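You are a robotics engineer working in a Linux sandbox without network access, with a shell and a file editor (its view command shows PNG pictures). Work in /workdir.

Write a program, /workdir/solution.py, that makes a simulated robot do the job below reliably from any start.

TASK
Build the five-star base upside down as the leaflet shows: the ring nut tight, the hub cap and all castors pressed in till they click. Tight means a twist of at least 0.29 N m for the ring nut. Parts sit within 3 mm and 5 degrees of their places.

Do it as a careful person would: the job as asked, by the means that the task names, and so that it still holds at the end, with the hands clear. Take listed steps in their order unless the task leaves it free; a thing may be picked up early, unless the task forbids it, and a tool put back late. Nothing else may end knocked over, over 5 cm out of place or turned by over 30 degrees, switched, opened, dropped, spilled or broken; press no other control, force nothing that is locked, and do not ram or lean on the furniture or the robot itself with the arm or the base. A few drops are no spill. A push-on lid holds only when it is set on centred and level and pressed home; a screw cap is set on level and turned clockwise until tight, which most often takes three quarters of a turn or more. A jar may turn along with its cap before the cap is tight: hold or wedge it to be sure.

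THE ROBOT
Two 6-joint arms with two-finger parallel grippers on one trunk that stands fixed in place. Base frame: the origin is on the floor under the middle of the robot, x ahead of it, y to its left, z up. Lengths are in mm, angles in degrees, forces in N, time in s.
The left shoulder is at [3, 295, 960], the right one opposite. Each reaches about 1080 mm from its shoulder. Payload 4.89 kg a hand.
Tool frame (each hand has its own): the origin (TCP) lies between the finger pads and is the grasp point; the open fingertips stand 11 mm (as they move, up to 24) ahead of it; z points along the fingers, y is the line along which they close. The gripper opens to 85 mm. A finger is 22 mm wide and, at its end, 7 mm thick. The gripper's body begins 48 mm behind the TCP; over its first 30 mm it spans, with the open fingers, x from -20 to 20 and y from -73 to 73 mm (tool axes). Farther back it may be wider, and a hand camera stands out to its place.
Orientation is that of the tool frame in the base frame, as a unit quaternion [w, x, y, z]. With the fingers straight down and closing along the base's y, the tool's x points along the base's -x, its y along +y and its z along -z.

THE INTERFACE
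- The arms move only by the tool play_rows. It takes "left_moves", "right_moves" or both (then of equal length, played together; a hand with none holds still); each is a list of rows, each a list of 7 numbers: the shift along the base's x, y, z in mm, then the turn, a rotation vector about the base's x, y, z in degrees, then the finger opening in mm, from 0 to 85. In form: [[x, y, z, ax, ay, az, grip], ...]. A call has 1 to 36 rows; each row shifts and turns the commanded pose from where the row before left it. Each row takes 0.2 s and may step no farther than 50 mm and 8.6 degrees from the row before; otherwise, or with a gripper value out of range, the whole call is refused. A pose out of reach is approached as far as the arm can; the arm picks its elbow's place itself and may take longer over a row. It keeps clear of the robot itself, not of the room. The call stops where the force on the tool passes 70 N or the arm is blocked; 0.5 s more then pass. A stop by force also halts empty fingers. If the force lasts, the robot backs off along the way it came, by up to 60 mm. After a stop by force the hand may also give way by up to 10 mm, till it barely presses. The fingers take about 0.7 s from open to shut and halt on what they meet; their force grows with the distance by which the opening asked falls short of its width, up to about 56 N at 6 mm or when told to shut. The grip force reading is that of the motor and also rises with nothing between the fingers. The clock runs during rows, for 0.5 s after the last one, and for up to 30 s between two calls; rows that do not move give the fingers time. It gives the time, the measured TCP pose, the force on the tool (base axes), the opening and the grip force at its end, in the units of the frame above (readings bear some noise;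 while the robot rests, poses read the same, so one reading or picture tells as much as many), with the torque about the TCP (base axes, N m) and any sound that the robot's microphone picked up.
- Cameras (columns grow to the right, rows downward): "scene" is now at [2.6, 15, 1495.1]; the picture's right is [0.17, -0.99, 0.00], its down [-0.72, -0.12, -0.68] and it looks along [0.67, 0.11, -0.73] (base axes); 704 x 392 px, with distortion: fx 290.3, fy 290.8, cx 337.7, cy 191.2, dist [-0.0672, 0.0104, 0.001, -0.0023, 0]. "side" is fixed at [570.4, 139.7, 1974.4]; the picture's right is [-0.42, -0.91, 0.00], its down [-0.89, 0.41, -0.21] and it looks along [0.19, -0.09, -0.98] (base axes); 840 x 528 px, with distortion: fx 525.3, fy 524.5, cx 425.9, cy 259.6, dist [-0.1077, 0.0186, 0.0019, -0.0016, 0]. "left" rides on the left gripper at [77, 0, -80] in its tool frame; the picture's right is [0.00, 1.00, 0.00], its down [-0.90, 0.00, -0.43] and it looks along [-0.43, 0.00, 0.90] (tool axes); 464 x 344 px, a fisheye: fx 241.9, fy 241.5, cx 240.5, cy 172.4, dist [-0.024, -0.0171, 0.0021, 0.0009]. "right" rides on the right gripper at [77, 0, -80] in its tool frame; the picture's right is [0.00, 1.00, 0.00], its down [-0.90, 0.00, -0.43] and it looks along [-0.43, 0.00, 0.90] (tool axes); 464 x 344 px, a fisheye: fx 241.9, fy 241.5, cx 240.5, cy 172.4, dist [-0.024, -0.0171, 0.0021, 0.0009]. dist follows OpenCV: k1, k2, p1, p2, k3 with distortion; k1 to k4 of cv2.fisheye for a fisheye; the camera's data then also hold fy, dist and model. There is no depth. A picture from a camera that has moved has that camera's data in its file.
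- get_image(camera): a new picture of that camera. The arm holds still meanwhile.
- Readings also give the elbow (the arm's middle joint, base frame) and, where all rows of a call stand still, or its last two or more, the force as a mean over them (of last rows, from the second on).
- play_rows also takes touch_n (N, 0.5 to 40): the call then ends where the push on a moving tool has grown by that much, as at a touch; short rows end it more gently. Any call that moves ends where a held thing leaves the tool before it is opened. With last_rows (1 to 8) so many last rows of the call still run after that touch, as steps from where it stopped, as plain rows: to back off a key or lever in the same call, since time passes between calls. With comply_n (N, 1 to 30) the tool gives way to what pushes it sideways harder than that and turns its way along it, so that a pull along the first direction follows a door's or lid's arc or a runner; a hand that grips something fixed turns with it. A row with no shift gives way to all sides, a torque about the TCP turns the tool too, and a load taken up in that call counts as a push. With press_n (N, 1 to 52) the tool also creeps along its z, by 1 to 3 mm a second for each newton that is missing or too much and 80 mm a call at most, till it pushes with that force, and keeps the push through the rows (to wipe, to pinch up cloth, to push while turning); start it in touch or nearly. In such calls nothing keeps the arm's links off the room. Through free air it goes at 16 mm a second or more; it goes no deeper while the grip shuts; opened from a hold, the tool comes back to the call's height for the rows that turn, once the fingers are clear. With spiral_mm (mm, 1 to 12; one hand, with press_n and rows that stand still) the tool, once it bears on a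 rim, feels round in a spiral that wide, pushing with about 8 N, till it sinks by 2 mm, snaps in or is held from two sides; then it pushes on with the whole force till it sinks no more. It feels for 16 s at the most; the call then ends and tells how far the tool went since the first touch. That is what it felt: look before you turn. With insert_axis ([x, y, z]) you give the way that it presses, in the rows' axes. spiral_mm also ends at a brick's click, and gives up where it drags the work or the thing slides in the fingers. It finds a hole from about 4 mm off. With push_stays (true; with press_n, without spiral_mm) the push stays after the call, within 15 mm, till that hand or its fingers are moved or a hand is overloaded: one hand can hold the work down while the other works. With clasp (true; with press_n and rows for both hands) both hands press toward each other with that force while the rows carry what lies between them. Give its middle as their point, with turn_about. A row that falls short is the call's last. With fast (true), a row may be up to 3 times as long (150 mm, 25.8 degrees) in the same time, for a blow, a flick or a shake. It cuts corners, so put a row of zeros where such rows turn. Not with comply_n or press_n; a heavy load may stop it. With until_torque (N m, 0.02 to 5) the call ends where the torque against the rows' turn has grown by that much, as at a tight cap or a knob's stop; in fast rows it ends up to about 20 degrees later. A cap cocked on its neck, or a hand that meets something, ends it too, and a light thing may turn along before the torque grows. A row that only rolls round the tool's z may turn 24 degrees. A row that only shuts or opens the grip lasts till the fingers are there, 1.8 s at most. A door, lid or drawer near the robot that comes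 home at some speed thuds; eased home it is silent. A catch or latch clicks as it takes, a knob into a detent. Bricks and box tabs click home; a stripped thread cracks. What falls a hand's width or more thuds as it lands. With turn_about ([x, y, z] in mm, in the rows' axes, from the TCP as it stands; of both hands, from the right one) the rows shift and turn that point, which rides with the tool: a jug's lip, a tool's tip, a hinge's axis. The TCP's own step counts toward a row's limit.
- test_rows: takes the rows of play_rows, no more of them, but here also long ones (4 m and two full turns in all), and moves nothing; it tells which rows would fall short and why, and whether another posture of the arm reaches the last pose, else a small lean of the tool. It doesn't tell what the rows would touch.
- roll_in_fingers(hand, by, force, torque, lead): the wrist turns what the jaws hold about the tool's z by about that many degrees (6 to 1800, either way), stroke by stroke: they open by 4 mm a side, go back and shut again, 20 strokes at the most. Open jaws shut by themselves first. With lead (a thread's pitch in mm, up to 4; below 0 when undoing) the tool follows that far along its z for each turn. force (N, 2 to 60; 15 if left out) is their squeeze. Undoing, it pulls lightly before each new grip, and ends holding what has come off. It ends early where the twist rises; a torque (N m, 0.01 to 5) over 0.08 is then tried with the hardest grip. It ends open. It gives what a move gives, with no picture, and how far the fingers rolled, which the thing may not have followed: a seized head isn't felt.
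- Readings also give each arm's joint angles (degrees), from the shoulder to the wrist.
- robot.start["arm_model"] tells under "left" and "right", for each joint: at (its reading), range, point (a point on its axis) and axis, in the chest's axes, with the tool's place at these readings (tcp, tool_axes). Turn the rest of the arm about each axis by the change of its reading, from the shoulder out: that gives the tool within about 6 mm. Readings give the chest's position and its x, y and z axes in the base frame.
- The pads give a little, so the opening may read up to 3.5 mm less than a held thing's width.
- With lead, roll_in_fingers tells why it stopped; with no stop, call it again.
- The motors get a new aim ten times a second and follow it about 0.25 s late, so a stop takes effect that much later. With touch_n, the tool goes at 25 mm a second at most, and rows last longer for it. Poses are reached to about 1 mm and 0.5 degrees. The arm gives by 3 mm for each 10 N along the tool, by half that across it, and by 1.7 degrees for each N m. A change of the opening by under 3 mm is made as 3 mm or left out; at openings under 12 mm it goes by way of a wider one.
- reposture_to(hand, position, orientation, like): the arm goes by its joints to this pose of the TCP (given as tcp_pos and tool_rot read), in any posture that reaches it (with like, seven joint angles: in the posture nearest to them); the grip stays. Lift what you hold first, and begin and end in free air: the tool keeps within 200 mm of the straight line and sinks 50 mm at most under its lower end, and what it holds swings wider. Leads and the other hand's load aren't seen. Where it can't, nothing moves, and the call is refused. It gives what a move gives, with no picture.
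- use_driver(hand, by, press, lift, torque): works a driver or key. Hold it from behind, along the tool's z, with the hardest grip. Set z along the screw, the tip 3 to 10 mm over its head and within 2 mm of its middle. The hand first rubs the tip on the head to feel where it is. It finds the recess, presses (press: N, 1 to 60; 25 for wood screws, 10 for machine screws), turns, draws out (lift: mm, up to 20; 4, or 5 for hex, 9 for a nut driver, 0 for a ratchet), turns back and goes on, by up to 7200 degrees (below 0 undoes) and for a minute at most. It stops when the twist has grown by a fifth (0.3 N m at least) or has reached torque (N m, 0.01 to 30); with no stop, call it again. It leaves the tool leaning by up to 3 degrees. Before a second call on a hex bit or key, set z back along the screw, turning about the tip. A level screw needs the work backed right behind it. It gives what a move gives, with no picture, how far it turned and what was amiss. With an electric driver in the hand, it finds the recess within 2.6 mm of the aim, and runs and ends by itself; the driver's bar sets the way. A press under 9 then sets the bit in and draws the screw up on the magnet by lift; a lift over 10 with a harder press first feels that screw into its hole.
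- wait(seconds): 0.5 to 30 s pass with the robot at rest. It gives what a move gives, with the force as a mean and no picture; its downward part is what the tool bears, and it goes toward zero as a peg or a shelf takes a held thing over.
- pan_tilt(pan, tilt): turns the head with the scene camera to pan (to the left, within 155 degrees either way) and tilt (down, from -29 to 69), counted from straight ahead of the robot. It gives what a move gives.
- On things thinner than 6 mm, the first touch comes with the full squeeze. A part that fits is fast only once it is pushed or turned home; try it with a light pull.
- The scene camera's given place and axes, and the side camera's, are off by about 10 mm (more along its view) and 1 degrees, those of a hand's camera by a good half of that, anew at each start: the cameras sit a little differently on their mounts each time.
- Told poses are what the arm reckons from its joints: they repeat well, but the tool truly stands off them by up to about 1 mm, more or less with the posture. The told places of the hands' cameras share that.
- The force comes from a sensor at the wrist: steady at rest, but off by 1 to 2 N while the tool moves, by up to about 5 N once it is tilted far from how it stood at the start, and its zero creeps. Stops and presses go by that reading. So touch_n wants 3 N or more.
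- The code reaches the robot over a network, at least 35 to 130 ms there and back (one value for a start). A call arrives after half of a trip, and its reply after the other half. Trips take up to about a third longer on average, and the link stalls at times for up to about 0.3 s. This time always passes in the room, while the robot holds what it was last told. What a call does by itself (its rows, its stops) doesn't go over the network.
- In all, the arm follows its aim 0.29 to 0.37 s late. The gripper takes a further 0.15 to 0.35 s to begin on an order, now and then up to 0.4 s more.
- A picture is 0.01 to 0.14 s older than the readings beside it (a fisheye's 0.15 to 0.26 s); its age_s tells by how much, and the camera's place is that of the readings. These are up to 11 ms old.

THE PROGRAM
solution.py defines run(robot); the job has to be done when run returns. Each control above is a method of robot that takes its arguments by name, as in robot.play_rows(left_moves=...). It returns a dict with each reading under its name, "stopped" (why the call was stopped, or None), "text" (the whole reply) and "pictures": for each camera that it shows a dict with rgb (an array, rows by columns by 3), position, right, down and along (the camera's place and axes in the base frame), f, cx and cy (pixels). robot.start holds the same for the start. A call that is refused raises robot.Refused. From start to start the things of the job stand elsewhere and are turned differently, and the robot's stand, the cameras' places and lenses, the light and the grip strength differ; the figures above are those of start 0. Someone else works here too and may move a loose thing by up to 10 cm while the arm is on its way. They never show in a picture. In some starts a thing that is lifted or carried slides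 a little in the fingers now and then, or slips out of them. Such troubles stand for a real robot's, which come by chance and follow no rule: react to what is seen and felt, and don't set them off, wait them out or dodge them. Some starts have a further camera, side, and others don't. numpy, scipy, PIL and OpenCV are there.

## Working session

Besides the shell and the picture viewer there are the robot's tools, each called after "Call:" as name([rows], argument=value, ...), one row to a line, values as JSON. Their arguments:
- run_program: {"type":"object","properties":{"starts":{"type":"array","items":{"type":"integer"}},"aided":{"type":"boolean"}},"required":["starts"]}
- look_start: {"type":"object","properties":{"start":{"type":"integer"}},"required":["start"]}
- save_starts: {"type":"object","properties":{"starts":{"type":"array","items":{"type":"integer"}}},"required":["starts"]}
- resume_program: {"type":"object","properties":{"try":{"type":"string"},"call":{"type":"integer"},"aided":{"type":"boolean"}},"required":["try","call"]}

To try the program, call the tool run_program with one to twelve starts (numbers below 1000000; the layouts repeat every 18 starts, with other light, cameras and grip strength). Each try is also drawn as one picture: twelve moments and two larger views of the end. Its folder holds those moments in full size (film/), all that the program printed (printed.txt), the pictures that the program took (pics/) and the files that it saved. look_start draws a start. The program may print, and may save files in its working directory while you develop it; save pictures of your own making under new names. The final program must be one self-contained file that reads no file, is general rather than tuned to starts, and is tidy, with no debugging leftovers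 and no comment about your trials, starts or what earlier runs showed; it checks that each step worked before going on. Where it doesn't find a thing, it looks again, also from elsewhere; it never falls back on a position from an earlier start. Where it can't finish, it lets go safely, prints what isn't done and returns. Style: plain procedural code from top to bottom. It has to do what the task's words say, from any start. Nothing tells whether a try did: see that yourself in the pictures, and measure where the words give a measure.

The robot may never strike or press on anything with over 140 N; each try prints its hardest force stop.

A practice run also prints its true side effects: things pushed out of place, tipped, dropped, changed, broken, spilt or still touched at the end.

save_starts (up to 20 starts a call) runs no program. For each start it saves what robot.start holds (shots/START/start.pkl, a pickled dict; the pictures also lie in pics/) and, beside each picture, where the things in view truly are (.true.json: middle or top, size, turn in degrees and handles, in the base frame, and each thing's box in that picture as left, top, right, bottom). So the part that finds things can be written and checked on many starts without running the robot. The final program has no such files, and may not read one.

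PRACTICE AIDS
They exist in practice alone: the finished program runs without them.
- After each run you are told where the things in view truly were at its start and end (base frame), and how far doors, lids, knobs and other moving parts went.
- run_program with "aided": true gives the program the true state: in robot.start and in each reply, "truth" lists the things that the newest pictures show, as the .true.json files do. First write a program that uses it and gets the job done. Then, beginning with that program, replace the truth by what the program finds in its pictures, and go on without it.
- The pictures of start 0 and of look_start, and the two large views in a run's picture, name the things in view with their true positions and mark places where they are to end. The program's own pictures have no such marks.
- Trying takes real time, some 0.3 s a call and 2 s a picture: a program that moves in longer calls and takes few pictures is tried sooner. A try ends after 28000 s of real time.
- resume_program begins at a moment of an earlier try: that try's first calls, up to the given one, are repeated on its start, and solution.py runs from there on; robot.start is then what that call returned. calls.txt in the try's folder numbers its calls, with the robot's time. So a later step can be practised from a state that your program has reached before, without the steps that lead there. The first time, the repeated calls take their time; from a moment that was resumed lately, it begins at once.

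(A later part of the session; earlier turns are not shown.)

View /workdir/tmp/v.png

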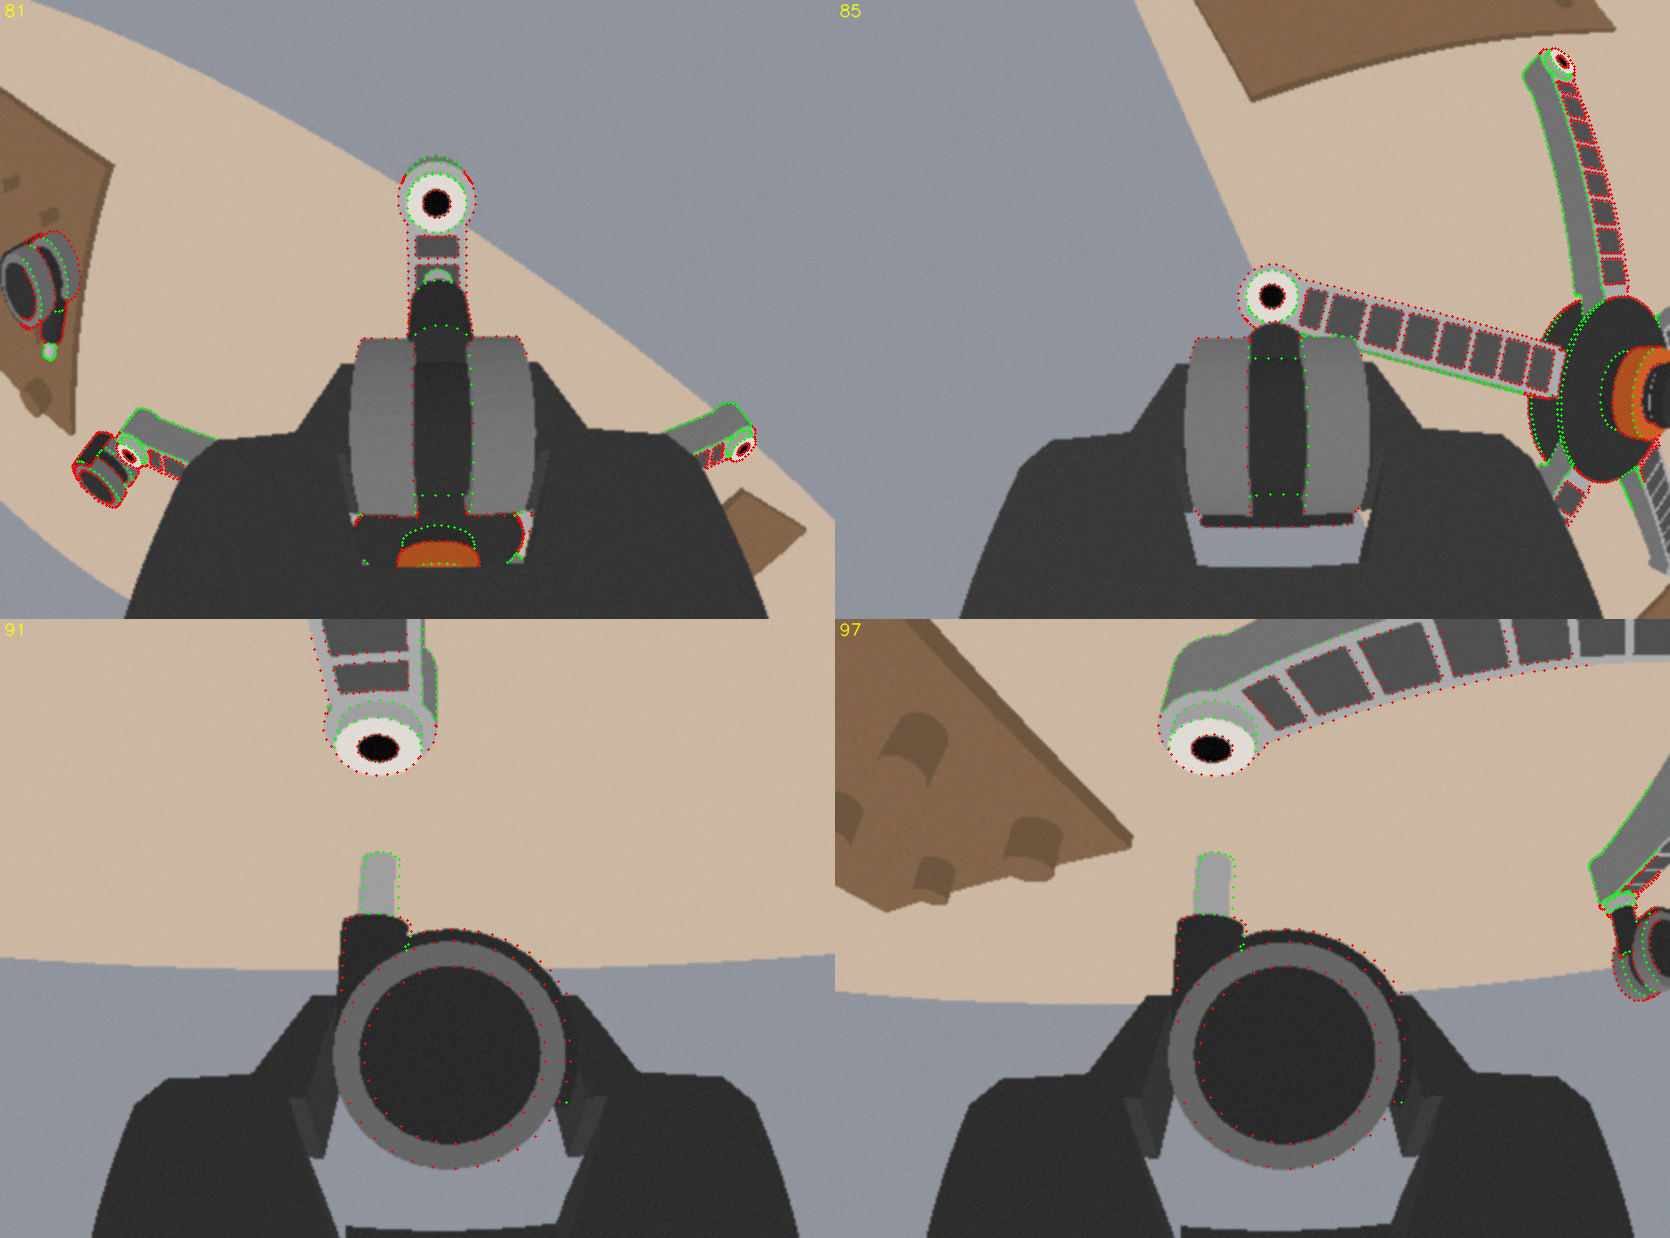

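```bash
cd /workdir; ls; wc -l src/*; ls runs | tail -20
```

```text
dev
pics
runs
shots
solution.py
src
start0
tmp
  264 src/a_geometry.py
  168 src/b_vision.py
  273 src/c_finding.py
  334 src/d_planning.py
  156 src/e_moving.py
  161 src/f_keeping.py
  303 src/g_building.py
   29 src/z_debug.py
 1688 total
007_start11
007_start2
007_start3
007_start4
007_start5
007_start6
007_start7
007_start8
007_start9
008_start0
009_start0
010_start12
010_start13
010_start14
010_start15
011_start16
011_start17
011_start19
011_start21
mock
```

```bash
cd /workdir; cat src/a_geometry.py src/b_vision.py
```

```text
"""Builds the five-star base upside down, in the order of the leaflet.

Every part is a small model of convex prisms. The hand cameras find the parts by these models,
and the same models keep the hands clear. Lengths are in mm, angles in degrees, forces in N.
"""
from functools import lru_cache
from itertools import cycle, product
from operator import attrgetter, itemgetter
from types import SimpleNamespace as Record

import cv2
import numpy as np

# ---------------------------------------------------------------------------------- geometry

X, Y, Z = np.eye(3)
first = itemgetter(0)


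def turn(axis, degrees):
    """The rotation matrix about an axis."""
    return cv2.Rodrigues(np.radians(degrees) * np.asarray(axis, float))[0]


def turn_vector(rotation):
    """The rotation vector of a rotation matrix, in degrees."""
    return np.degrees(cv2.Rodrigues(np.ascontiguousarray(rotation))[0].ravel())


def swing(start, end):
    """The smallest rotation that takes one unit vector to another."""
    axis = np.cross(start, end)
    return turn(unit(axis), np.degrees(np.arctan2(length(axis), np.dot(start, end))))


def frame(place=(0, 0, 0), rotation=np.eye(3)):
    pose = np.eye(4)
    pose[:3, :3], pose[:3, 3] = rotation, place
    return pose


def inverse(pose):
    return frame(-pose[:3, :3].T @ pose[:3, 3], pose[:3, :3].T)


def shifted(pose, shift):
    return frame(pose[:3, 3] + shift, pose[:3, :3])


def turned(pose, rotation, pivot):
    return frame(pivot, rotation) @ shifted(pose, -pivot)


def apply(pose, points):
    return points @ pose[:3, :3].T + pose[:3, 3]


def length(vectors):
    return np.sqrt(np.sum(np.square(vectors), axis=-1))


def unit(vectors):
    return vectors / (length(vectors)[..., None] + 1e-12)


def angle_between(one, other):
    return np.degrees(np.arccos(np.clip(np.dot(one, other), -1, 1)))


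def heading(vector):
    return np.degrees(np.arctan2(vector[1], vector[0]))


def level_move(start, end):
    """The slide and turn on the table that takes one pose to another."""
    rotation = turn(Z, heading((end @ inverse(start))[:3, 0]))
    return shifted(turned(np.eye(4), rotation, start[:3, 3]), (end - start)[:3, 3] * (1, 1, 0))


def wrapped(angle, period=360):
    return (angle + period / 2) % period - period / 2


# ------------------------------------------------------------------------------------ models

TABLE, BOARD, BLACK, GREY, ALLOY, MIRROR, PALE, POCKET, HOLE, WHITE, ORANGE, HAND = range(12)
SHINY = -1                              # looks like alloy where it faces up, else like a mirror
# How each paint may look: its least and most brightness and its warmth of colour (the table has
# 1 of each), then how far it passes for colourless, dark, white and orange.
LOOKS = np.array([(0.6, 1.0, 1, 0, 0, 0, 0), (0.35, 0.55, 1.2, 0, 0, 0, 0),
                  (0.05, 0.3, 0, 1, 1, 0, 0), (0.35, 0.8, 0, 1, 0.1, 0, 0),
                  (0.45, 1.3, 0, 1, 0, 0.3, 0), (0.1, 1.3, np.nan, 0, 0, 0, 0),
                  (0.1, 1.3, np.nan, 0.7, 0, 0.4, 0), (0.2, 0.44, 0, 1, 0.4, 0, 0),
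                  (0, 0.04, np.nan, 0.7, 0.4, 0, 0), (1.01, 1.4, 0.3, 0.9, 0, 0.9, 0),
                  (0.32, 0.7, 3, 0, 0, 0, 1), (0.05, 0.7, 0, 0, 0, 0, 0)])


def prism(outline, low, high, paint, sides=None, pose=np.eye(4)):
    """A convex outline (anticlockwise) drawn out from low to high along the pose's z."""
    outline = np.asarray(outline, float)
    count = len(outline)
    lower, upper = (np.c_[outline, np.full(count, z)] for z in (low, high))
    normals = np.r_[unit(np.cross(np.roll(lower, -1, 0) - lower, Z)), [-Z, Z]] @ pose[:3, :3].T
    lower, upper = apply(pose, lower), apply(pose, upper)
    edges = []
    for i in range(count):
        j = (i + 1) % count
        edges.append((upper[i], upper[j], normals[i], normals[-1]))
        if high - low > 0.5:
            edges.append((lower[i], lower[j], normals[i], normals[-2]))
            edges.append((lower[j], upper[j], normals[i], normals[j]))
    samples = []
    for start, end, one, other in edges:
        pieces = max(1, round(length(end - start) / 3.5))
        samples += [(start + (end - start) * (k + 0.5) / pieces, unit(end - start), one, other)
                    for k in range(pieces)]
    return Record(normals=normals, offsets=np.sum(normals * np.r_[lower, lower[:1], upper[:1]], 1),
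                  paints=[paint if sides is None else sides] * count + [paint] * 2,
                  samples=np.array(samples), corners=np.r_[lower, upper])


def circle(radius, x=0, y=0):
    count = 2 * int(np.clip(3.6 * np.sqrt(radius), 5, 30))
    angles = np.arange(count) * 2 * np.pi / count
    radius *= 1 + (np.pi / count) ** 2 / 3
    return np.c_[x + radius * np.cos(angles), y + radius * np.sin(angles)]


def taper(start, end, half_start, half_end):
    return [(start, -half_start), (end, -half_end), (end, half_end), (start, half_start)]


def box(x0, x1, y0, y1):
    return [(x0, y0), (x1, y0), (x1, y1), (x0, y1)]


def mark(outline, height, paint, pose=np.eye(4)):
    """A flat patch on a face: the mouth of a hole or of a pocket."""
    return prism(outline, height - 0.1, height + 0.1, paint, pose=pose)


def solid(*prisms, middle=None):
    corners = np.concatenate([p.corners for p in prisms])
    middle = (corners.min(0) + corners.max(0)) / 2 if middle is None else np.array(middle, float)
    samples = np.concatenate([p.samples for p in prisms])
    return Record(normals=np.concatenate([p.normals for p in prisms]).astype(np.float32),
                  offsets=np.concatenate([p.offsets for p in prisms]).astype(np.float32),
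                  paints=np.concatenate([p.paints for p in prisms]),
                  firsts=np.cumsum([0] + [len(p.paints) for p in prisms[:-1]]),
                  prisms=prisms, samples=samples, corners=corners, middle=middle,
                  radius=length(corners - middle).max())


def rail(x):
    """Half the width of a leg's beam, x from its first hole."""
    return 15.1 - (x - 30) * 0.0186


PIN, SOCKET = 34.4, 194.4   # from the hub's axis to a leg's first hole, and on to its socket
STEM = np.array([20, 0, -56.4])         # the tip of a castor's stem, from between its wheels
STAR = [turn(Z, 72 * k) for k in range(5)]
FLIP = frame(rotation=turn(X, 180))
AXLE = frame(rotation=turn(X, -90))
HOOD = [(28 * np.cos(a), 28 * np.sin(a)) for a in np.radians(np.linspace(66, 207, 12))]

# Each part has z up as it sits in the finished base, and its origin on its axis.
SHAPES = {
    "hub": solid(prism(circle(62), 0, 4, BLACK), prism(circle(17.1), 4, 49.5, BLACK),
                 prism(circle(17.1), 49.5, 71.3, ALLOY), mark(circle(11.6), 73.3, HOLE),
                 *[prism(circle(3.2, *(spoke @ X * radius)[:2]), 4, 19.6, SHINY)
                   for spoke in STAR for radius in (PIN, PIN + 18.1)]),
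    "leg": solid(prism(taper(-10, 30.2, 13, 13), 5, 29.8, SHINY),
                 prism(taper(30, 186, rail(30), rail(186)), 0, 29.8, SHINY),
                 prism(circle(16, SOCKET), 0, 29.8, SHINY),
                 mark(circle(8.45, SOCKET), 29.8, POCKET),
                 mark(circle(3.8), 29.8, HOLE), mark(circle(3.8, 18.1), 29.8, HOLE),
                 *[mark(taper(x, min(x + 16.3, 179), rail(x) - 3.25, rail(x + 16) - 3.25), 29.8,
                        POCKET) for x in 33.5 + 19.4 * np.arange(8)]),
    "plate": solid(prism(circle(59.6), 0, 3.4, BLACK), prism(circle(24.9), 3.4, 17.8, BLACK),
                   mark(circle(17.6), 17.8, MIRROR)),
    "nut": solid(prism(circle(27.3), 0, 17.6, ORANGE), mark(circle(17.7), 17.6, MIRROR),
                 mark(circle(17.7), 0, MIRROR, FLIP)),
    "cap": solid(prism(circle(10), 0, 10.5, BLACK), prism(circle(18.6), 10.5, 21, BLACK)),
    "bush": solid(prism(circle(7.85), 0, 20, WHITE, PALE),
                  prism(circle(11.9), 20, 27, WHITE, PALE),
                  mark(circle(5.6), 27, HOLE), mark(circle(5.6), 0, HOLE, FLIP)),
    "castor": solid(prism(circle(24.7), 6.7, 20.6, GREY, pose=AXLE),
                    prism(circle(24.7), -20.6, -6.7, GREY, pose=AXLE),
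                    prism(circle(18.95), -21.5, 21.5, BLACK, pose=AXLE),
                    prism(HOOD, -20, 20, BLACK, pose=AXLE),
                    prism(circle(9.1, STEM[0]), -36, -5, BLACK),
                    prism(circle(5.1, STEM[0]), STEM[2], -36, ALLOY, PALE), middle=(0, 0, 0)),
    "leg board": solid(prism(box(-203, 203, -150, 150), 0, 9, BOARD),
                       prism(circle(16, 130, -108), 9, 22, BOARD)),
    "castor board": solid(prism(box(-129, 129, -151, 151), 0, 9, BOARD),
                          *[prism(circle(14, x, y), 9, 31, BOARD)
                            for x, y in ((95, 113), (95, 13), (10, 113), (10, 13), (10, -87))],
                          *[prism(circle(5, -80, y), 9, 27, BOARD) for y in range(-110, 120, 56)]),
}


def thing(kind, pose, shape=None):
    return Record(kind=kind, pose=pose, shape=shape or SHAPES[kind], fitted=False)


def middle(item):
    return apply(item.pose, item.shape.middle)


def corners(item):
    return apply(item.pose, item.shape.corners)


def skin(item):
    """Points on a part, in its own frame."""
    return item.shape.samples[::4, 0]


def blocks(items, floor=0):
    """The corners of each prism of the things that stands higher than the floor."""
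    every = (apply(item.pose, part.corners) for item in items for part in item.shape.prisms)
    return [block for block in every if block[:, 2].max() > floor]


def cast(items, eye, rays):
    """Distance, paint and surface normal where each unit ray from the eye first meets a thing."""
    far, paint, normal = np.full(len(rays), np.inf), np.full(len(rays), TABLE), 0 * rays + Z
    for item in items:
        shape, towards = item.shape, middle(item) - eye
        near = np.flatnonzero(towards @ towards - (rays @ towards) ** 2 < shape.radius ** 2)
        if not len(near):
            continue
        slope = (rays[near] @ item.pose[:3, :3]).astype(np.float32) @ shape.normals.T
        room = shape.offsets - shape.normals @ apply(inverse(item.pose), eye).astype(np.float32)
        reach = room / np.where(slope == 0, np.float32(1e-9), slope)
        entries = np.where(slope < 0, reach, -np.inf)
        enter = np.maximum.reduceat(entries, shape.firsts, axis=1)
        leave = np.minimum.reduceat(np.where(slope < 0, np.inf, reach), shape.firsts, axis=1)
        enter = np.where((enter < leave) & (enter > 0), enter, np.inf).min(1)
        hit = enter < far[near]
        face = np.argmax(entries[hit] == enter[hit, None], axis=1)
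        near = near[hit]
        far[near], paint[near] = enter[hit], shape.paints[face]
        normal[near] = shape.normals[face] @ item.pose[:3, :3].T
    return far, np.where(paint == SHINY, np.where(normal[:, 2] > 0.7, ALLOY, MIRROR), paint), normal


def fingertip(opening):
    """How far the fingertips stand ahead of the TCP."""
    return np.sqrt(57.15 ** 2 - (opening / 2 - 5.1) ** 2) - 32.2


@lru_cache
def hand_shape(opening):
    """The fingers, their links and the gripper's body in the tool frame."""
    half, tip = opening / 2, fingertip(opening)
    parts = [prism(circle(38), -150, -72, HAND), prism(box(-20, 20, -14, 14), -72, -50, HAND)]
    for side in (1, -1):
        pose = frame(rotation=np.array([side * Y, Z, side * X]).T)
        pad = [(half, tip), (half, tip - 38), (half + 15, tip - 38), (half + 7.5, tip)]
        link = [(half + 6, tip - 38), (half, tip - 45), (5, -75), (50, -92),
                (half + 32, tip - 53), (half + 28, tip - 44)]
        parts += [prism(pad, -11, 11, HAND, pose=pose), prism(link, -18, 18, HAND, pose=pose)]
    return solid(*parts)
# ------------------------------------------------------------------------------------ seeing

HANDS = ("left", "right")
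MOUNT = {hand: np.eye(4) for hand in HANDS}     # each camera's true place in its told frame
WOOD = {}                                       # the table's colour as each camera sees it


def new_view(hand, picture, tool, opening):
    axes = np.array([picture["right"], picture["down"], picture["along"]], float).T
    left, _, right = np.linalg.svd(axes)
    return Record(hand=hand, told=frame(picture["position"], left @ right), maps=None,
                  rgb=np.asarray(picture["rgb"]), bend=np.array(picture["dist"], float),
                  focus=np.array([picture["f"], picture["fy"]]),
                  centre=np.array([picture["cx"], picture["cy"]]),
                  gripper=thing("hand", tool, hand_shape(round(opening))))


def camera(view):
    return view.told @ MOUNT[view.hand]


def project(view, points):
    """The pixels of points in a fisheye picture."""
    local = apply(inverse(camera(view)), points)
    aside = length(local[..., :2]) + 1e-9
    angle = np.minimum(np.arctan2(aside, local[..., 2]), 1.3)
    bent = angle * (1 + angle ** 2 * np.polyval(view.bend[::-1], angle ** 2))
    return local[..., :2] * (bent / aside)[..., None] * view.focus + view.centre


def in_picture(view, pixels):
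    size = np.array(view.rgb.shape[1::-1])
    return (np.all((pixels > 5) & (pixels < size - 6), axis=-1)
            & (length((pixels - view.centre) / view.focus) < 0.95))


def sample(image, pixels):
    return cv2.remap(image, pixels.astype(np.float32), None, cv2.INTER_LINEAR)


def learn_wood(views):
    """Takes the commonest light colour in the upper halves of the pictures for the table's."""
    for hand in HANDS:
        colours = np.concatenate([v.rgb[20:190:4, 60:400:4].reshape(-1, 3)
                                  for v in views if v.hand == hand]) + 1.0
        light = colours[colours.sum(1) > np.percentile(colours.sum(1), 70)]
        WOOD[hand] = np.median(light, axis=0)


def maps(view):
    """Brightness and warmth for finding edges, and how much each pixel is like each paint."""
    if view.maps is None:
        rgb = cv2.GaussianBlur(view.rgb.astype(np.float32), (0, 0), 0.7)
        red, green, blue = cv2.split((rgb + 4) / (WOOD[view.hand] + 4).astype(np.float32))
        light = (red + green + blue) / 3
        warmth = np.log(red / blue)
        neutral = (ramp(warmth, -0.04, -0.14) * ramp(warmth, -0.56, -0.44)
                   * ramp(np.log(green ** 2 / (red * blue)), 0.26, 0.14))
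        likeness = [neutral, neutral * ramp(light, 0.42, 0.26), neutral * ramp(light, 0.6, 0.9),
                    ramp(warmth, 0.7, 1.0)]
        view.maps = Record(edges=cv2.merge([light, red - 0.72 * blue]), paints=cv2.merge(likeness),
                           warmth=warmth)
    return view.maps


def ramp(values, none, full):
    return np.clip((values - none) / (full - none), 0, 1).astype(np.float32)


def outline(view, item, others):
    """The thing's edges that the view should show, with the change of look across each."""
    eye = camera(view)[:3, 3]
    points, along, one, other = np.moveaxis(item.shape.samples, 1, 0)
    sight = points - apply(inverse(item.pose), eye)
    faces_one, faces_other = np.sum(one * sight, 1) < 0, np.sum(other * sight, 1) < 0
    keep = (faces_one != faces_other) | (faces_one & (np.sum(one * other, 1) < 0.6))
    keep &= in_picture(view, project(view, apply(item.pose, points)))
    points, along = points[keep], along[keep]
    sight = apply(item.pose, points) - eye
    across = unit(np.cross(sight, along @ item.pose[:3, :3].T))
    step = across * length(sight)[:, None] * 1.2 / view.focus[0]
    scene = [item, view.gripper] + [o for o in others if o is not item]
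    far, paint, normal = (np.split(found, 3) for found in
                          cast(scene, eye, unit(np.r_[sight, sight - step, sight + step])))
    before, after = LOOKS[paint[1]], LOOKS[paint[2]]
    lighter = 1.0 * (after[:, 0] > before[:, 1]) - (after[:, 1] < before[:, 0])
    warmer = np.nan_to_num(after[:, 2] - before[:, 2])
    warmer = np.sign(warmer) * (abs(warmer) > 0.5)
    keep = (far[0] > length(sight) - 1) & (paint[1] != HAND) & (paint[2] != HAND)
    keep &= (paint[1] != paint[2]) | (np.sum(normal[1] * normal[2], 1) < 0.6)
    weight = np.where((lighter != 0) | (warmer != 0), 1, 0.3)
    return Record(view=view, item=item, points=points[keep], along=along[keep], across=across[keep],
                  lighter=lighter[keep], warmer=warmer[keep], weight=weight[keep])


def find_edges(line, reach):
    """Looks across each expected edge for the picture's own, up to reach pixels away."""
    view, pose = line.view, line.item.pose
    points = apply(pose, line.points)
    pixels = project(view, points)
    along = unit(project(view, points + 0.1 * line.along @ pose[:3, :3].T) - pixels)
    line.normal = along[:, ::-1] * (1, -1)
    side = np.sum((project(view, points + 0.1 * line.across) - pixels) * line.normal, 1)
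    line.normal *= np.sign(side)[:, None]
    steps = np.arange(-reach - 1.5, reach + 1.51, 0.5)
    strip = pixels[:, None] + steps[:, None] * line.normal[:, None]
    profile = sum(sample(maps(view).edges, strip + k * along[:, None]) for k in (-1, 0, 1)) / 3
    rise, steps = profile[:, 4:] - profile[:, :-4], steps[2:-2]
    lighter = np.where(line.lighter[:, None] == 0, abs(rise[..., 0]),
                       np.maximum(rise[..., 0] * line.lighter[:, None], 0))
    strength = np.hypot(lighter, 2 * np.maximum(rise[..., 1] * line.warmer[:, None], 0))
    peaks = (strength[:, 1:-1] >= strength[:, :-2]) & (strength[:, 1:-1] > strength[:, 2:])
    merit = np.sqrt(strength[:, 1:-1]) * peaks * np.exp(-0.7 * (steps[1:-1] / reach) ** 2)
    rows, best = np.arange(len(points)), np.argmax(merit, axis=1) + 1
    low, top, high = (strength[rows, best + k] for k in (-1, 0, 1))
    offset = steps[best] + np.clip(0.25 * (low - high) / np.minimum(low + high - 2 * top, -1e-6),
                                   -0.5, 0.5)
    line.found = pixels + offset[:, None] * line.normal
    line.trust = line.weight * ramp(top, 0.03, 0.12) * peaks.any(1)


def edge_errors(line):
    """How many pixels each edge is off, and how that changes with a shift of its point."""
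    points = apply(line.item.pose, line.points)
    pixels = project(line.view, points + np.r_[[0 * X], 0.1 * np.eye(3)][:, None])
    errors = np.sum((pixels - line.found) * line.normal, axis=-1)
    return errors[0], (errors[1:] - errors[0]).T / 0.1, points


def fit(items, views, others, slack, axes=np.eye(3), reaches=(6, 4, 2.5, 2), calibrate=None):
    """Moves things as one till their edges lie on the pictures'; gives the share that match.

    slack is how far they are likely to be off along and about the axes (three mm, three degrees).
    With calibrate, that hand's camera is moved on its mount as well.
    """
    spread = np.r_[slack, [8, 8, 8, 1.5, 1.5, 1.5] if calibrate else []]
    moved, score = np.zeros(len(spread)), 0
    for reach in reaches:
        lines = [outline(view, item, others) for view, item in product(views, items)]
        lines = [line for line in lines if len(line.points)]
        if sum(line.weight.sum() for line in lines) < 10:
            return 0
        for line in lines:
            find_edges(line, reach)
        trust = np.concatenate([line.trust for line in lines])
        for _ in range(4):
            errors, slopes, pivot = [], [], middle(items[0])
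            for line in lines:
                error, slope, points = edge_errors(line)
                columns = [slope @ axes, np.radians(np.cross(points - pivot, slope)) @ axes]
                if calibrate:
                    eye = camera(line.view)
                    columns += [-slope @ eye[:3, :3],
                                -np.radians(np.cross(points - eye[:3, 3], slope)) @ eye[:3, :3]]
                errors.append(error)
                slopes.append(np.hstack(columns))
            errors, slopes = np.concatenate(errors), np.concatenate(slopes)
            weighted = slopes.T * trust / (1 + (errors / (0.3 * reach)) ** 2) / 4
            step = -np.linalg.solve(weighted @ slopes + np.diag(spread ** -2.0),
                                    weighted @ errors + moved / spread ** 2)
            moved += step
            for item in items:
                item.pose = shifted(turned(item.pose, turn(axes @ step[3:6], 1), pivot),
                                    axes @ step[:3])
            if calibrate:
                MOUNT[calibrate] = MOUNT[calibrate] @ frame(step[6:9], turn(step[9:], 1))
        score = trust @ ramp(abs(errors), 1.6, 0.8) / sum(line.weight.sum() for line in lines)
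    return score
```

```bash
cd /workdir; cat src/c_finding.py src/e_moving.py
```

```text
# ----------------------------------------------------------------------------------- finding

TOP = 740                                       # the height of the table
SCENE = Record(parts=[], boards=[], backdrop=[], area=None, surveyed=False, tight=False)
COUNTS = {"hub": 1, "plate": 1, "leg": 5, "castor": 5, "nut": 1, "bush": 5, "cap": 1}
ROUND = ("plate", "nut", "cap", "bush")
# How each part may rest: its turn from upright, and the yaws in which it is looked for.
UPRIGHT = (0 * X, [0])
RESTS = {"hub": [(0 * X, range(0, 72, 6))], "plate": [UPRIGHT], "nut": [UPRIGHT],
         "leg": [(0 * X, range(0, 360, 5)), (90 * X, []), (-90 * X, []), (180 * X, [])],
         "castor": [(lean, range(0, 360, step)) for lean, step in
                    ((90 * X, 45), (-90 * X, 45), (0 * X, 20), (93 * Y, 30), (-46.5 * Y, 30))],
         "bush": [UPRIGHT, (78.6 * X, range(0, 360, 20)), (180 * X, [0])],
         "cap": [UPRIGHT, (50.7 * X, range(0, 360, 30)), (180 * X, [0])]}
FLAT = (3, 3, 0.05, 0.05, 0.05, 3)              # the slack of a thing that can only slide
# Bare metal is dark or white as the light falls, so there the outline has to count.
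STRESS = {"leg": (1, 0.3, 0, 1), "bush": (0.8, 0.6, 1, 1)}


def ground(spots, margin=0):
    """The height of the table or, farther than the margin from its edges, of a board."""
    inside = [abs(apply(inverse(board.pose), spots)) + margin < board.shape.corners.max(0)
              for board in SCENE.boards]
    return TOP + 9 * np.any([within[..., 0] & within[..., 1] for within in inside], axis=0)


def resting(kind, rotation, spot):
    """A part, so turned, with its middle over the spot and its lowest point on what is there."""
    item = thing(kind, frame(rotation=rotation))
    shift = spot - middle(item)
    shift[2] = ground(spot) - corners(item)[:, 2].min()
    return thing(kind, shifted(item.pose, shift))


def at_rest(item):
    """The part in the nearest pose in which it can rest on level ground."""
    rotation, up = item.pose[:3, :3], item.pose[2, :3]
    spin = turn(Z, (heading(up) - 90) * (item.kind in ROUND))
    rest = max((spin @ turn(lean, -1) @ Z for lean, _ in RESTS[item.kind]), key=up.dot)
    return resting(item.kind, swing(rotation @ rest, Z) @ rotation, middle(item))


def lattice(centre, half, pitch):
    """A level grid of points that reaches half (along x, along y) to each side of the centre."""
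    rows, columns = (pitch * np.arange(-n, n + 1) for n in np.broadcast_to(half, 2) // pitch)
    return centre + rows[:, None, None] * X + columns[:, None] * Y


def area_round(spot, half):
    """The least and most x and y of a patch of the table."""
    return np.clip(spot[:2] + [[-half], [half]], *SCENE.area)


def visible(view, points, hiding=()):
    """1 for points that lie in the picture with neither the hand nor a hiding block in line."""
    free = np.ones(view.rgb.shape[:2], np.float32)
    for block in [*blocks([view.gripper]), *hiding]:
        hull = cv2.convexHull(np.round(project(view, block) * 4).astype(np.int32))
        cv2.fillConvexPoly(free, hull, 0, shift=2)
    pixels = project(view, points)
    return sample(cv2.erode(free, np.ones((5, 5))), pixels) * in_picture(view, pixels)


def clarity(view, item):
    """How well a view shows a thing: 1 for all of it from 300 mm straight above."""
    sight = camera(view)[:3, 3] - middle(item)
    shown = visible(view, apply(item.pose, item.shape.samples[None, ::5, 0])).mean()
    return 300 * shown ** 2 * sight[2] / length(sight) ** 2


def best_views(views, item, count):
    return sorted(views, key=lambda view: clarity(view, item), reverse=True)[:count]


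def mosaic(views, points, layer, hiding=()):
    """A map's values on a grid of points, each from the view most nearly above it, and which
    points were seen at all."""
    values, best = None, np.zeros(points.shape[:2])
    for view in views:
        steep = unit(camera(view)[:3, 3] - points)[..., 2] * visible(view, points, hiding)
        seen = sample(getattr(maps(view), layer), project(view, points))
        values = 0 * seen if values is None else values
        better = steep > np.maximum(best, 0.45)
        values[better], best[better] = seen[better], steep[better]
    return values, np.float32(best > 0)


def extent(kind):
    """Half the size of the patch in which a part and its surround are compared with a view."""
    return 1.05 * SHAPES[kind].radius + 14


def agreement(item, eye, centre, pitch, paints, seen):
    """For each shift of a part over a map: its paints' overlap with the map's, and their sum."""
    rays = unit(lattice(centre, extent(item.kind), pitch) - eye)
    paint = cast([item], eye, rays.reshape(-1, 3))[1].reshape(rays.shape[:2])
    stress = np.float32(STRESS.get(item.kind, (1, 0.8, 0.3, 1)))
    expected, paints = np.float32(LOOKS[paint, 3:]) * stress, paints * stress
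    rim = np.ones((2 * int(6 / pitch) + 1,) * 2)
    window = cv2.dilate(np.float32(paint != TABLE), rim) * (paint != MIRROR)
    weights = cv2.merge([window, np.sum(expected ** 2, -1)])
    total = cv2.matchTemplate(cv2.merge([np.sum(paints ** 2, -1), 0.8 * seen + 0.2]), weights,
                              cv2.TM_CCORR)
    return np.array([2 * cv2.matchTemplate(paints, expected, cv2.TM_CCORR), total])


def guesses(kind, views, others, area, rise=0):
    """Poses within the area, best first, that suit the paints as seen from above: at rest on the
    ground, or so far above it."""
    pitch, found = np.clip(SHAPES[kind].radius // 10, 3, 5), []
    for lean, yaws in filter(itemgetter(1), RESTS[kind]):
        height = np.ptp((SHAPES[kind].corners @ turn(lean, -1))[:, 2])
        level = np.r_[area.mean(0), TOP + rise + (20 if kind == "hub" else height + 3)]
        points = lattice(level, np.ptp(area, axis=0) / 2 + extent(kind), pitch)
        layer = mosaic(views, points, "paints", blocks(others, TOP + rise + 3))
        for rotation in (turn(Z, yaw) @ turn(lean, 1) for yaw in yaws):
            item = resting(kind, rotation, level)
            score = np.divide(*agreement(item, level + 2000 * Z, level, pitch, *layer))
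            for peak in np.argwhere((score == cv2.dilate(score, np.ones((7, 7)))) & (score > 0.25)):
                spot = np.r_[level[:2] + pitch * (peak - np.array(score.shape) // 2), TOP]
                found.append(Record(score=score[tuple(peak)], rotation=rotation, spot=spot))
    return sorted(found, key=lambda guess: -guess.score)


def perched(item):
    """Poses in which a part lies on other things, with one side or all of it."""
    level, poses = at_rest(item), []
    along = turn(Z, heading(level.pose[:3, 0]))
    for rise, axis in product((6, 15, 30), (0 * X, X, Y, -X, -Y)):
        tilt = turn(along @ axis, np.degrees(np.arctan2(rise, item.shape.radius)))
        poses.append(shifted(turned(level.pose, tilt, middle(level)), rise * Z))
    return poses


def castor_poses(pose):
    """Batches of poses in which a castor's wheels look much the same and its stem doesn't."""
    axle, centre = pose[:3, 1], pose[:3, 3]
    level = turned(pose, swing(axle, unit(axle * (Z if abs(axle[2]) > 0.5 else X + Y))), centre)
    for start in [pose] + [turned(level, turn(axis, 14), centre) for axis in (X, Y, -X, -Y)]:
        yield [[start @ frame(rotation=turn(Z, side) @ turn(Y, spin)) for spin in range(0, 360, 15)]
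               for side in (0, 180)]


def support(item, views, others, share):
    """How much speaks for a pose with that share of matching edges: more edges count more."""
    return (3 * share - 1) * sum(outline(view, item, others).weight.sum() for view in views)


def right_way_round(leg, views, others):
    """The leg on that face and with that end ahead for which the views show most of its edges."""
    rivals = [thing("leg", leg.pose @ turned(np.eye(4), turn(Z, end) @ turn(X, roll),
                                             leg.shape.middle))
              for end, roll in product((0, 180), (0, 90, 180, 270))]
    return max(rivals, key=lambda rival: support(
        rival, views, others, fit([rival], views, others, (4, 4, 3, 3, 3, 3), reaches=(5, 3, 2))))


def recognise(rivals, views, others, reach):
    """Of rival poses of one part, each within reach of the truth, fits the best; gives it with
    its merit, which is 1 where all its edges and paints are seen as they should be."""
    kind, spot = rivals[0].kind, middle(rivals[0])
    views, pitch = best_views(views, rivals[0], 3), np.clip(SHAPES[kind].radius / 30, 1, 3)
    wide = lattice(spot, extent(kind) + reach, pitch)
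    hiding = [block for block in blocks(others, corners(rivals[0])[:, 2].min() + 3)
              if length((block.mean(0) - spot)[:2]) > 8]
    layers = [(camera(view)[:3, 3], mosaic([view], wide, "paints", hiding)) for view in views[:2]]

    def slide(pose):
        if kind == "castor" and abs(pose[2, 1]) < 0.5 and pose[2, 3] > ground(spot) + 42:
            pose = frame(pose[:3, 3], turn(Z, heading(pose[:3, 1]) - 90))   # upright in a post
        item = thing(kind, pose)
        centre = np.r_[middle(item)[:2], spot[2]]
        score = np.divide(*sum(agreement(item, eye, centre, pitch, *seen) for eye, seen in layers))
        peak = np.unravel_index(np.argmax(score), score.shape)
        shift = spot - centre + np.r_[pitch * (peak - np.array(score.shape) // 2), 0]
        return score[peak], thing(kind, shifted(pose, shift))

    def settle(poses, lean):
        fitted, tried = [], []
        for _, item in sorted(map(slide, poses), key=first, reverse=True):
            if len(tried) < 2 and all(length(corners(item) - c).max() > 8 for c in tried):
                tried.append(corners(item))
                tilt = min(lean, 2) if item.pose[2, 2] > 0.999 else lean
                edges = fit([item], views, others, (5, 5, 4, tilt, tilt, 8), reaches=(7, 4, 3, 2))
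                buried = np.max(ground(corners(item), 8) - corners(item)[:, 2])
                fitted.append((edges * slide(item.pose)[0] * ramp(buried, 20, 4), item))
        return max(fitted, key=first)

    lean = 8 if kind == "castor" else 3 if kind in ("bush", "cap") else 1
    best = settle([rival.pose for rival in rivals], lean)
    if kind in ("bush", "cap") or (kind == "castor" and best[0] < 0.55):
        for rest, yaws in RESTS[kind]:
            poses = [resting(kind, turn(Z, yaw) @ turn(rest, 1), spot).pose for yaw in yaws]
            best = max(best, settle(poses, lean), key=first)
    if best[0] < 0.15:
        return best
    if kind == "castor":
        for batches in castor_poses(best[1].pose):
            best = max(best, *(settle(poses, 8) for poses in batches), key=first)
            if best[0] > 0.5:
                break
        return best
    if best[0] < 0.55:
        merit, item = settle(perched(best[1]), 5)
        best = (merit, item) if merit > 1.15 * best[0] else best
    if kind == "leg" and (best[0] < 0.55 or best[1].pose[2, 2] < 0.99):
        best = settle([right_way_round(best[1], views, others).pose], 3)
    level_off(best[1], views, others)
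    return best


def level_off(item, views, others):
    """Sets a part exactly as it rests on level ground, if the views agree as well with that."""
    level = at_rest(item)
    if length(corners(level) - corners(item)).max() < 6:
        score = fit([level], views, others, FLAT, reaches=(4, 2.5, 2))
        if score > 0.92 * fit([item], views, others, [1] * 6, reaches=(2,)):
            item.pose = level.pose


def search(kind, views, others, count, area, rise=0):
    """Looks through the views for up to count parts of a kind, besides the things known."""
    left, found = guesses(kind, views, others, area, rise), []
    for _ in range(count + 6):
        if not left or sum(merit > 0.5 for merit, _ in found) == count:
            break
        spot, known = left[0].spot, others + [item for _, item in found]
        rivals = [thing(kind, shifted(resting(kind, guess.rotation, spot).pose, rise * Z))
                  for guess in left if length(guess.spot - spot) < 20][:16]
        merit, item = recognise(rivals, views, known, 24)
        left = [guess for guess in left if length(guess.spot - spot) > 24]
        trace("   search", rise, round(merit, 2), say(item))  #DBG
        if merit > (0.4 if rise else 0.3) and not any(clash(item, other) for other in known):
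            found.append((merit, item))
            item.merit = merit  #DBG
            footprint = cv2.convexHull(np.float32(corners(item)[:, :2]))
            left = [g for g in left if cv2.pointPolygonTest(footprint, g.spot[:2], True) < -8]
    return [item for _, item in sorted(found, key=first, reverse=True)[:count]]


def clash(item, other):
    """Whether a good part of one thing lies within the other, so that they can't both be there."""
    points = apply(inverse(other.pose) @ item.pose, 0.7 * skin(item) + 0.3 * item.shape.middle)
    outside = np.maximum.reduceat(points @ other.shape.normals.T - other.shape.offsets,
                                  other.shape.firsts, axis=1)
    return np.mean(outside.min(1) < 0) > 0.3


def find_furniture(views):
    """Finds the table's front edge and the two boards with what stands on them."""
    points = lattice(np.array([780, 140, TOP + 9.0]), (370, 800), 2)
    warmth = mosaic(views, points, "warmth")[0]
    brown = np.uint8((warmth > 0.22) & (warmth < 0.7))
    for operation, size in ((cv2.MORPH_OPEN, 5), (cv2.MORPH_CLOSE, 25)):
        brown = cv2.morphologyEx(brown, operation, np.ones((size, size)))
    lines = cv2.findContours(brown, cv2.RETR_EXTERNAL, cv2.CHAIN_APPROX_SIMPLE)[0]
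    if len(lines) < 2:
        raise RuntimeError("the boards aren't in sight")
    poses = []
    for line in sorted(lines, key=cv2.contourArea)[-2:]:
        centre, _, yaw = cv2.minAreaRect(np.float32(points[line[:, 0, 1], line[:, 0, 0], :2]))
        poses.append(frame([*centre, TOP], turn(Z, wrapped(yaw, 90))))
    right, left = sorted(poses, key=lambda pose: pose[1, 3])
    SCENE.boards = [thing("leg board", left), thing("castor board", right)]
    warmth, seen = mosaic(views, points - 9 * Z, "warmth")
    wood = ((warmth > -0.15) & (seen > 0))[:, 250:550].mean(1)
    front = points[np.argmax(wood > 0.5), 0, 0]
    SCENE.area = np.array([(front, right[1, 3] - 230), (left[0, 3] + 240, left[1, 3] + 190)])
    # What lies behind the boards is not part of the job.
    rear, inner = left[:2, 3] + (218, -150)
    steps = [(rear - 45, inner - 300, 30), (rear, 1000, 70), (rear + 60, 1000, 300)]
    SCENE.backdrop = [thing("backdrop", frame(TOP * Z), solid(
        *[prism(box(x, 1340, -800, y), 0, height, BOARD) for x, y, height in steps]))]
# ------------------------------------------------------------------------------------ moving

ROBOT = Record(link=None, clicks=0)
# For each arm: its readings, the opening asked for, the one with which it lets go, what it holds
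# and the pose of that in the tool frame.
ARMS = {hand: Record(pose=None, width=85, twist=0, opening=85, wide=85, load=None, hold=None)
        for hand in HANDS}
PARKS = {"left": frame((560, 640, 1000), DOWN), "right": frame((560, -560, 1000), DOWN)}


def note(reply):
    """Keeps the readings of a reply, and moves what a hand holds along with it."""
    for hand, arm in ARMS.items():
        w, *axis = reply[hand + "_tool_rot"]
        angle = 2 * np.degrees(np.arctan2(length(np.array(axis)), w))
        arm.pose = frame(reply[hand + "_tcp_pos"], turn(unit(np.array(axis)), angle))
        arm.width, arm.twist = reply[hand + "_gripper_width"], reply[hand + "_moment"][2]
        if arm.load:
            arm.load.pose = arm.pose @ arm.hold
    heard = [line for line in reply.get("text", "").splitlines() if line.startswith("heard")]
    ROBOT.clicks += any("snap" in line or "click" in line for line in heard)


def rows(hand, start, end, stride, angle=8):
    """Equal rows from one pose to another, with the hand's opening."""
    step = np.r_[end[:3, 3] - start[:3, 3], turn_vector(end[:3, :3] @ start[:3, :3].T)]
    count = int(np.ceil(max(length(step[:3]) / stride, length(step[3:]) / angle) - 0.002))
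    return [[*map(float, step / max(count, 1)), float(ARMS[hand].opening)]] * count


def still(hand, count):
    return [[0, 0, 0, 0, 0, 0, float(ARMS[hand].opening)]] * count


def play(hand, moves, **options):
    """Plays rows with one hand; gives why they were stopped, if they were."""
    arm, stopped = ARMS[hand], None
    while moves and not stopped:
        reply = ROBOT.link.play_rows(**{hand + "_moves": moves[:36]}, **options)
        note(reply)
        trace_reply(hand, moves[:36], options, reply)  #DBG
        moves, stopped = moves[36:], reply["stopped"]
    if arm.load and (arm.width < 8 or "left the tool" in (stopped or "")):
        lost, arm.load = arm.load, None
        forget(lost)
        raise RuntimeError(f"the {lost.kind} slipped out of the fingers")
    return stopped


def set_fingers(hand, opening):
    ARMS[hand].opening = opening
    play(hand, still(hand, 1))


def bulk(hand, opening):
    """Points on the hand and on its load in the tool frame, now and at another opening."""
    arm = ARMS[hand]
    points = hand_points(round(opening or arm.width), round(arm.width))
    return np.r_[points, apply(arm.hold, skin(arm.load))] if arm.load else points


def lift(hand, height):
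    pose = ARMS[hand].pose
    play(hand, rows(hand, pose, shifted(pose, height * Z), 15))


def route(hand, goal, opening):
    """Tool poses from above the hand's pose to above the goal, clear of all that is known."""
    start = ARMS[hand].pose
    shift, bend = (goal - start)[:3, 3], turn_vector(swing(start[:3, 2], goal[:3, 2]))
    roll, last = roll_of(hand, start), roll_of(hand, goal)
    count = int(max(length(shift) / 65, (abs(last - roll) + length(bend)) / 15)) + 1
    way = np.array([tool_at(hand, start[:3, 3] + share * shift, turn(bend, share) @ start[:3, 2],
                            roll + share * (last - roll))
                    for share in np.linspace(0, 1, 2 * count + 1)])
    heights = height_maps(surroundings(ARMS[hand].load), (18, 45))
    if count > 2 and not ARMS[hand].load:       # high enough for parts that aren't known
        heights[18] = np.maximum(heights[18], TOP + 72)
    joints = wrist(hand, way[:, :3, 3], way[:, :3, 2]).joints
    level = way[:, 2, 3] + np.maximum(sunk(heights[18], carried(way, bulk(hand, opening))) + 24,
                                      np.maximum(sunk(heights[45], joints - 70 * Z), 0))
    level = np.max([level, np.r_[level[1:], 0], np.r_[0, level[:-1]]], axis=0)
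    way[:, 2, 3] = np.minimum(np.maximum.accumulate(level), np.maximum.accumulate(level[::-1])[::-1])
    return [within_reach(hand, pose) for pose in way[::2]]


def within_reach(hand, pose):
    """The pose, drawn towards the shoulder as far as it is beyond the arm's reach."""
    excess = max(wrist(hand, pose[:3, 3], pose[:3, 2]).stretch - 811, 0)
    return shifted(pose, 1.05 * excess * unit((SHOULDERS[hand] - pose[:3, 3]) * (1, 1, 0)))


def travel(hand, goal, opening=None):
    """Takes the hand up, over what is in its way and down to the goal, the other hand parked."""
    arm, other = ARMS[hand], HANDS[hand == "left"]
    if goal is not PARKS[hand] and length((ARMS[other].pose - PARKS[other])[:3, 3]) > 30:
        travel(other, PARKS[other])
    goal = within_reach(hand, goal)
    way = route(hand, goal, opening)
    moves = rows(hand, arm.pose, way[0], 20 if arm.load else 40) + still(hand, 1)
    arm.opening = opening or arm.opening
    for start, end in zip(way, way[1:]):
        moves += rows(hand, start, end, *((35, 9) if arm.load else (80, 20)))
    moves += still(hand, 1) + rows(hand, way[-1], goal, 30) + still(hand, 1)
    if play(hand, moves, fast=True) or length((arm.pose - goal)[:3, 3]) > 12:
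        raise RuntimeError(f"the {hand} hand was held up on its way")
    if abs(arm.width - arm.opening) > 2 and not arm.load:
        set_fingers(hand, arm.opening)


def feel_down(hand, goal, beyond=0, stride=5):
    """Lowers the hand to the goal and so far beyond, or till it touches; gives the height left."""
    arm = ARMS[hand]
    above = shifted(goal, (arm.pose - goal)[2, 3] * Z)
    play(hand, rows(hand, arm.pose, above, 5, 2)
         + rows(hand, above, shifted(goal, -beyond * Z), stride), touch_n=5)
    return (arm.pose - goal)[2, 3]


def grasp(hand, tool, grip):
    """Comes down to the tool pose and shuts the fingers on what is there."""
    arm = ARMS[hand]
    points = apply(tool, hand_points(grip.opening, grip.opening))
    above = sunk(height_maps(surroundings(), (9,))[9], points) + 6
    travel(hand, shifted(tool, above * Z), grip.opening)
    if all(feel_down(hand, tool) > 3 for _ in range(2)):
        raise RuntimeError("the fingers met something on their way down")
    arm.wide, arm.idle_twist = grip.opening, arm.twist
    set_fingers(hand, 0)
    if not -6 < arm.width - grip.width < 4:
        release(hand)
        raise RuntimeError("the part wasn't between the fingers")


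def release(hand):
    """Opens the fingers and draws them back."""
    arm = ARMS[hand]
    arm.load = None
    set_fingers(hand, arm.wide)
    play(hand, rows(hand, arm.pose, arm.pose @ frame(-25 * Z), 25))


def look(hand):
    arm = ARMS[hand]
    view = new_view(hand, ROBOT.link.get_image(camera=hand)["pictures"][hand], arm.pose, arm.width)
    trace_view(view)  #DBG
    return view


def look_at(hand, point, like, distance):
    """A view of the point, in a list that is empty if the hand can't take one."""
    pose = viewpoint(hand, point, like, distance)
    if pose is None:
        return []
    travel(hand, pose, None if ARMS[hand].load else 85)
    return [look(hand)]
```

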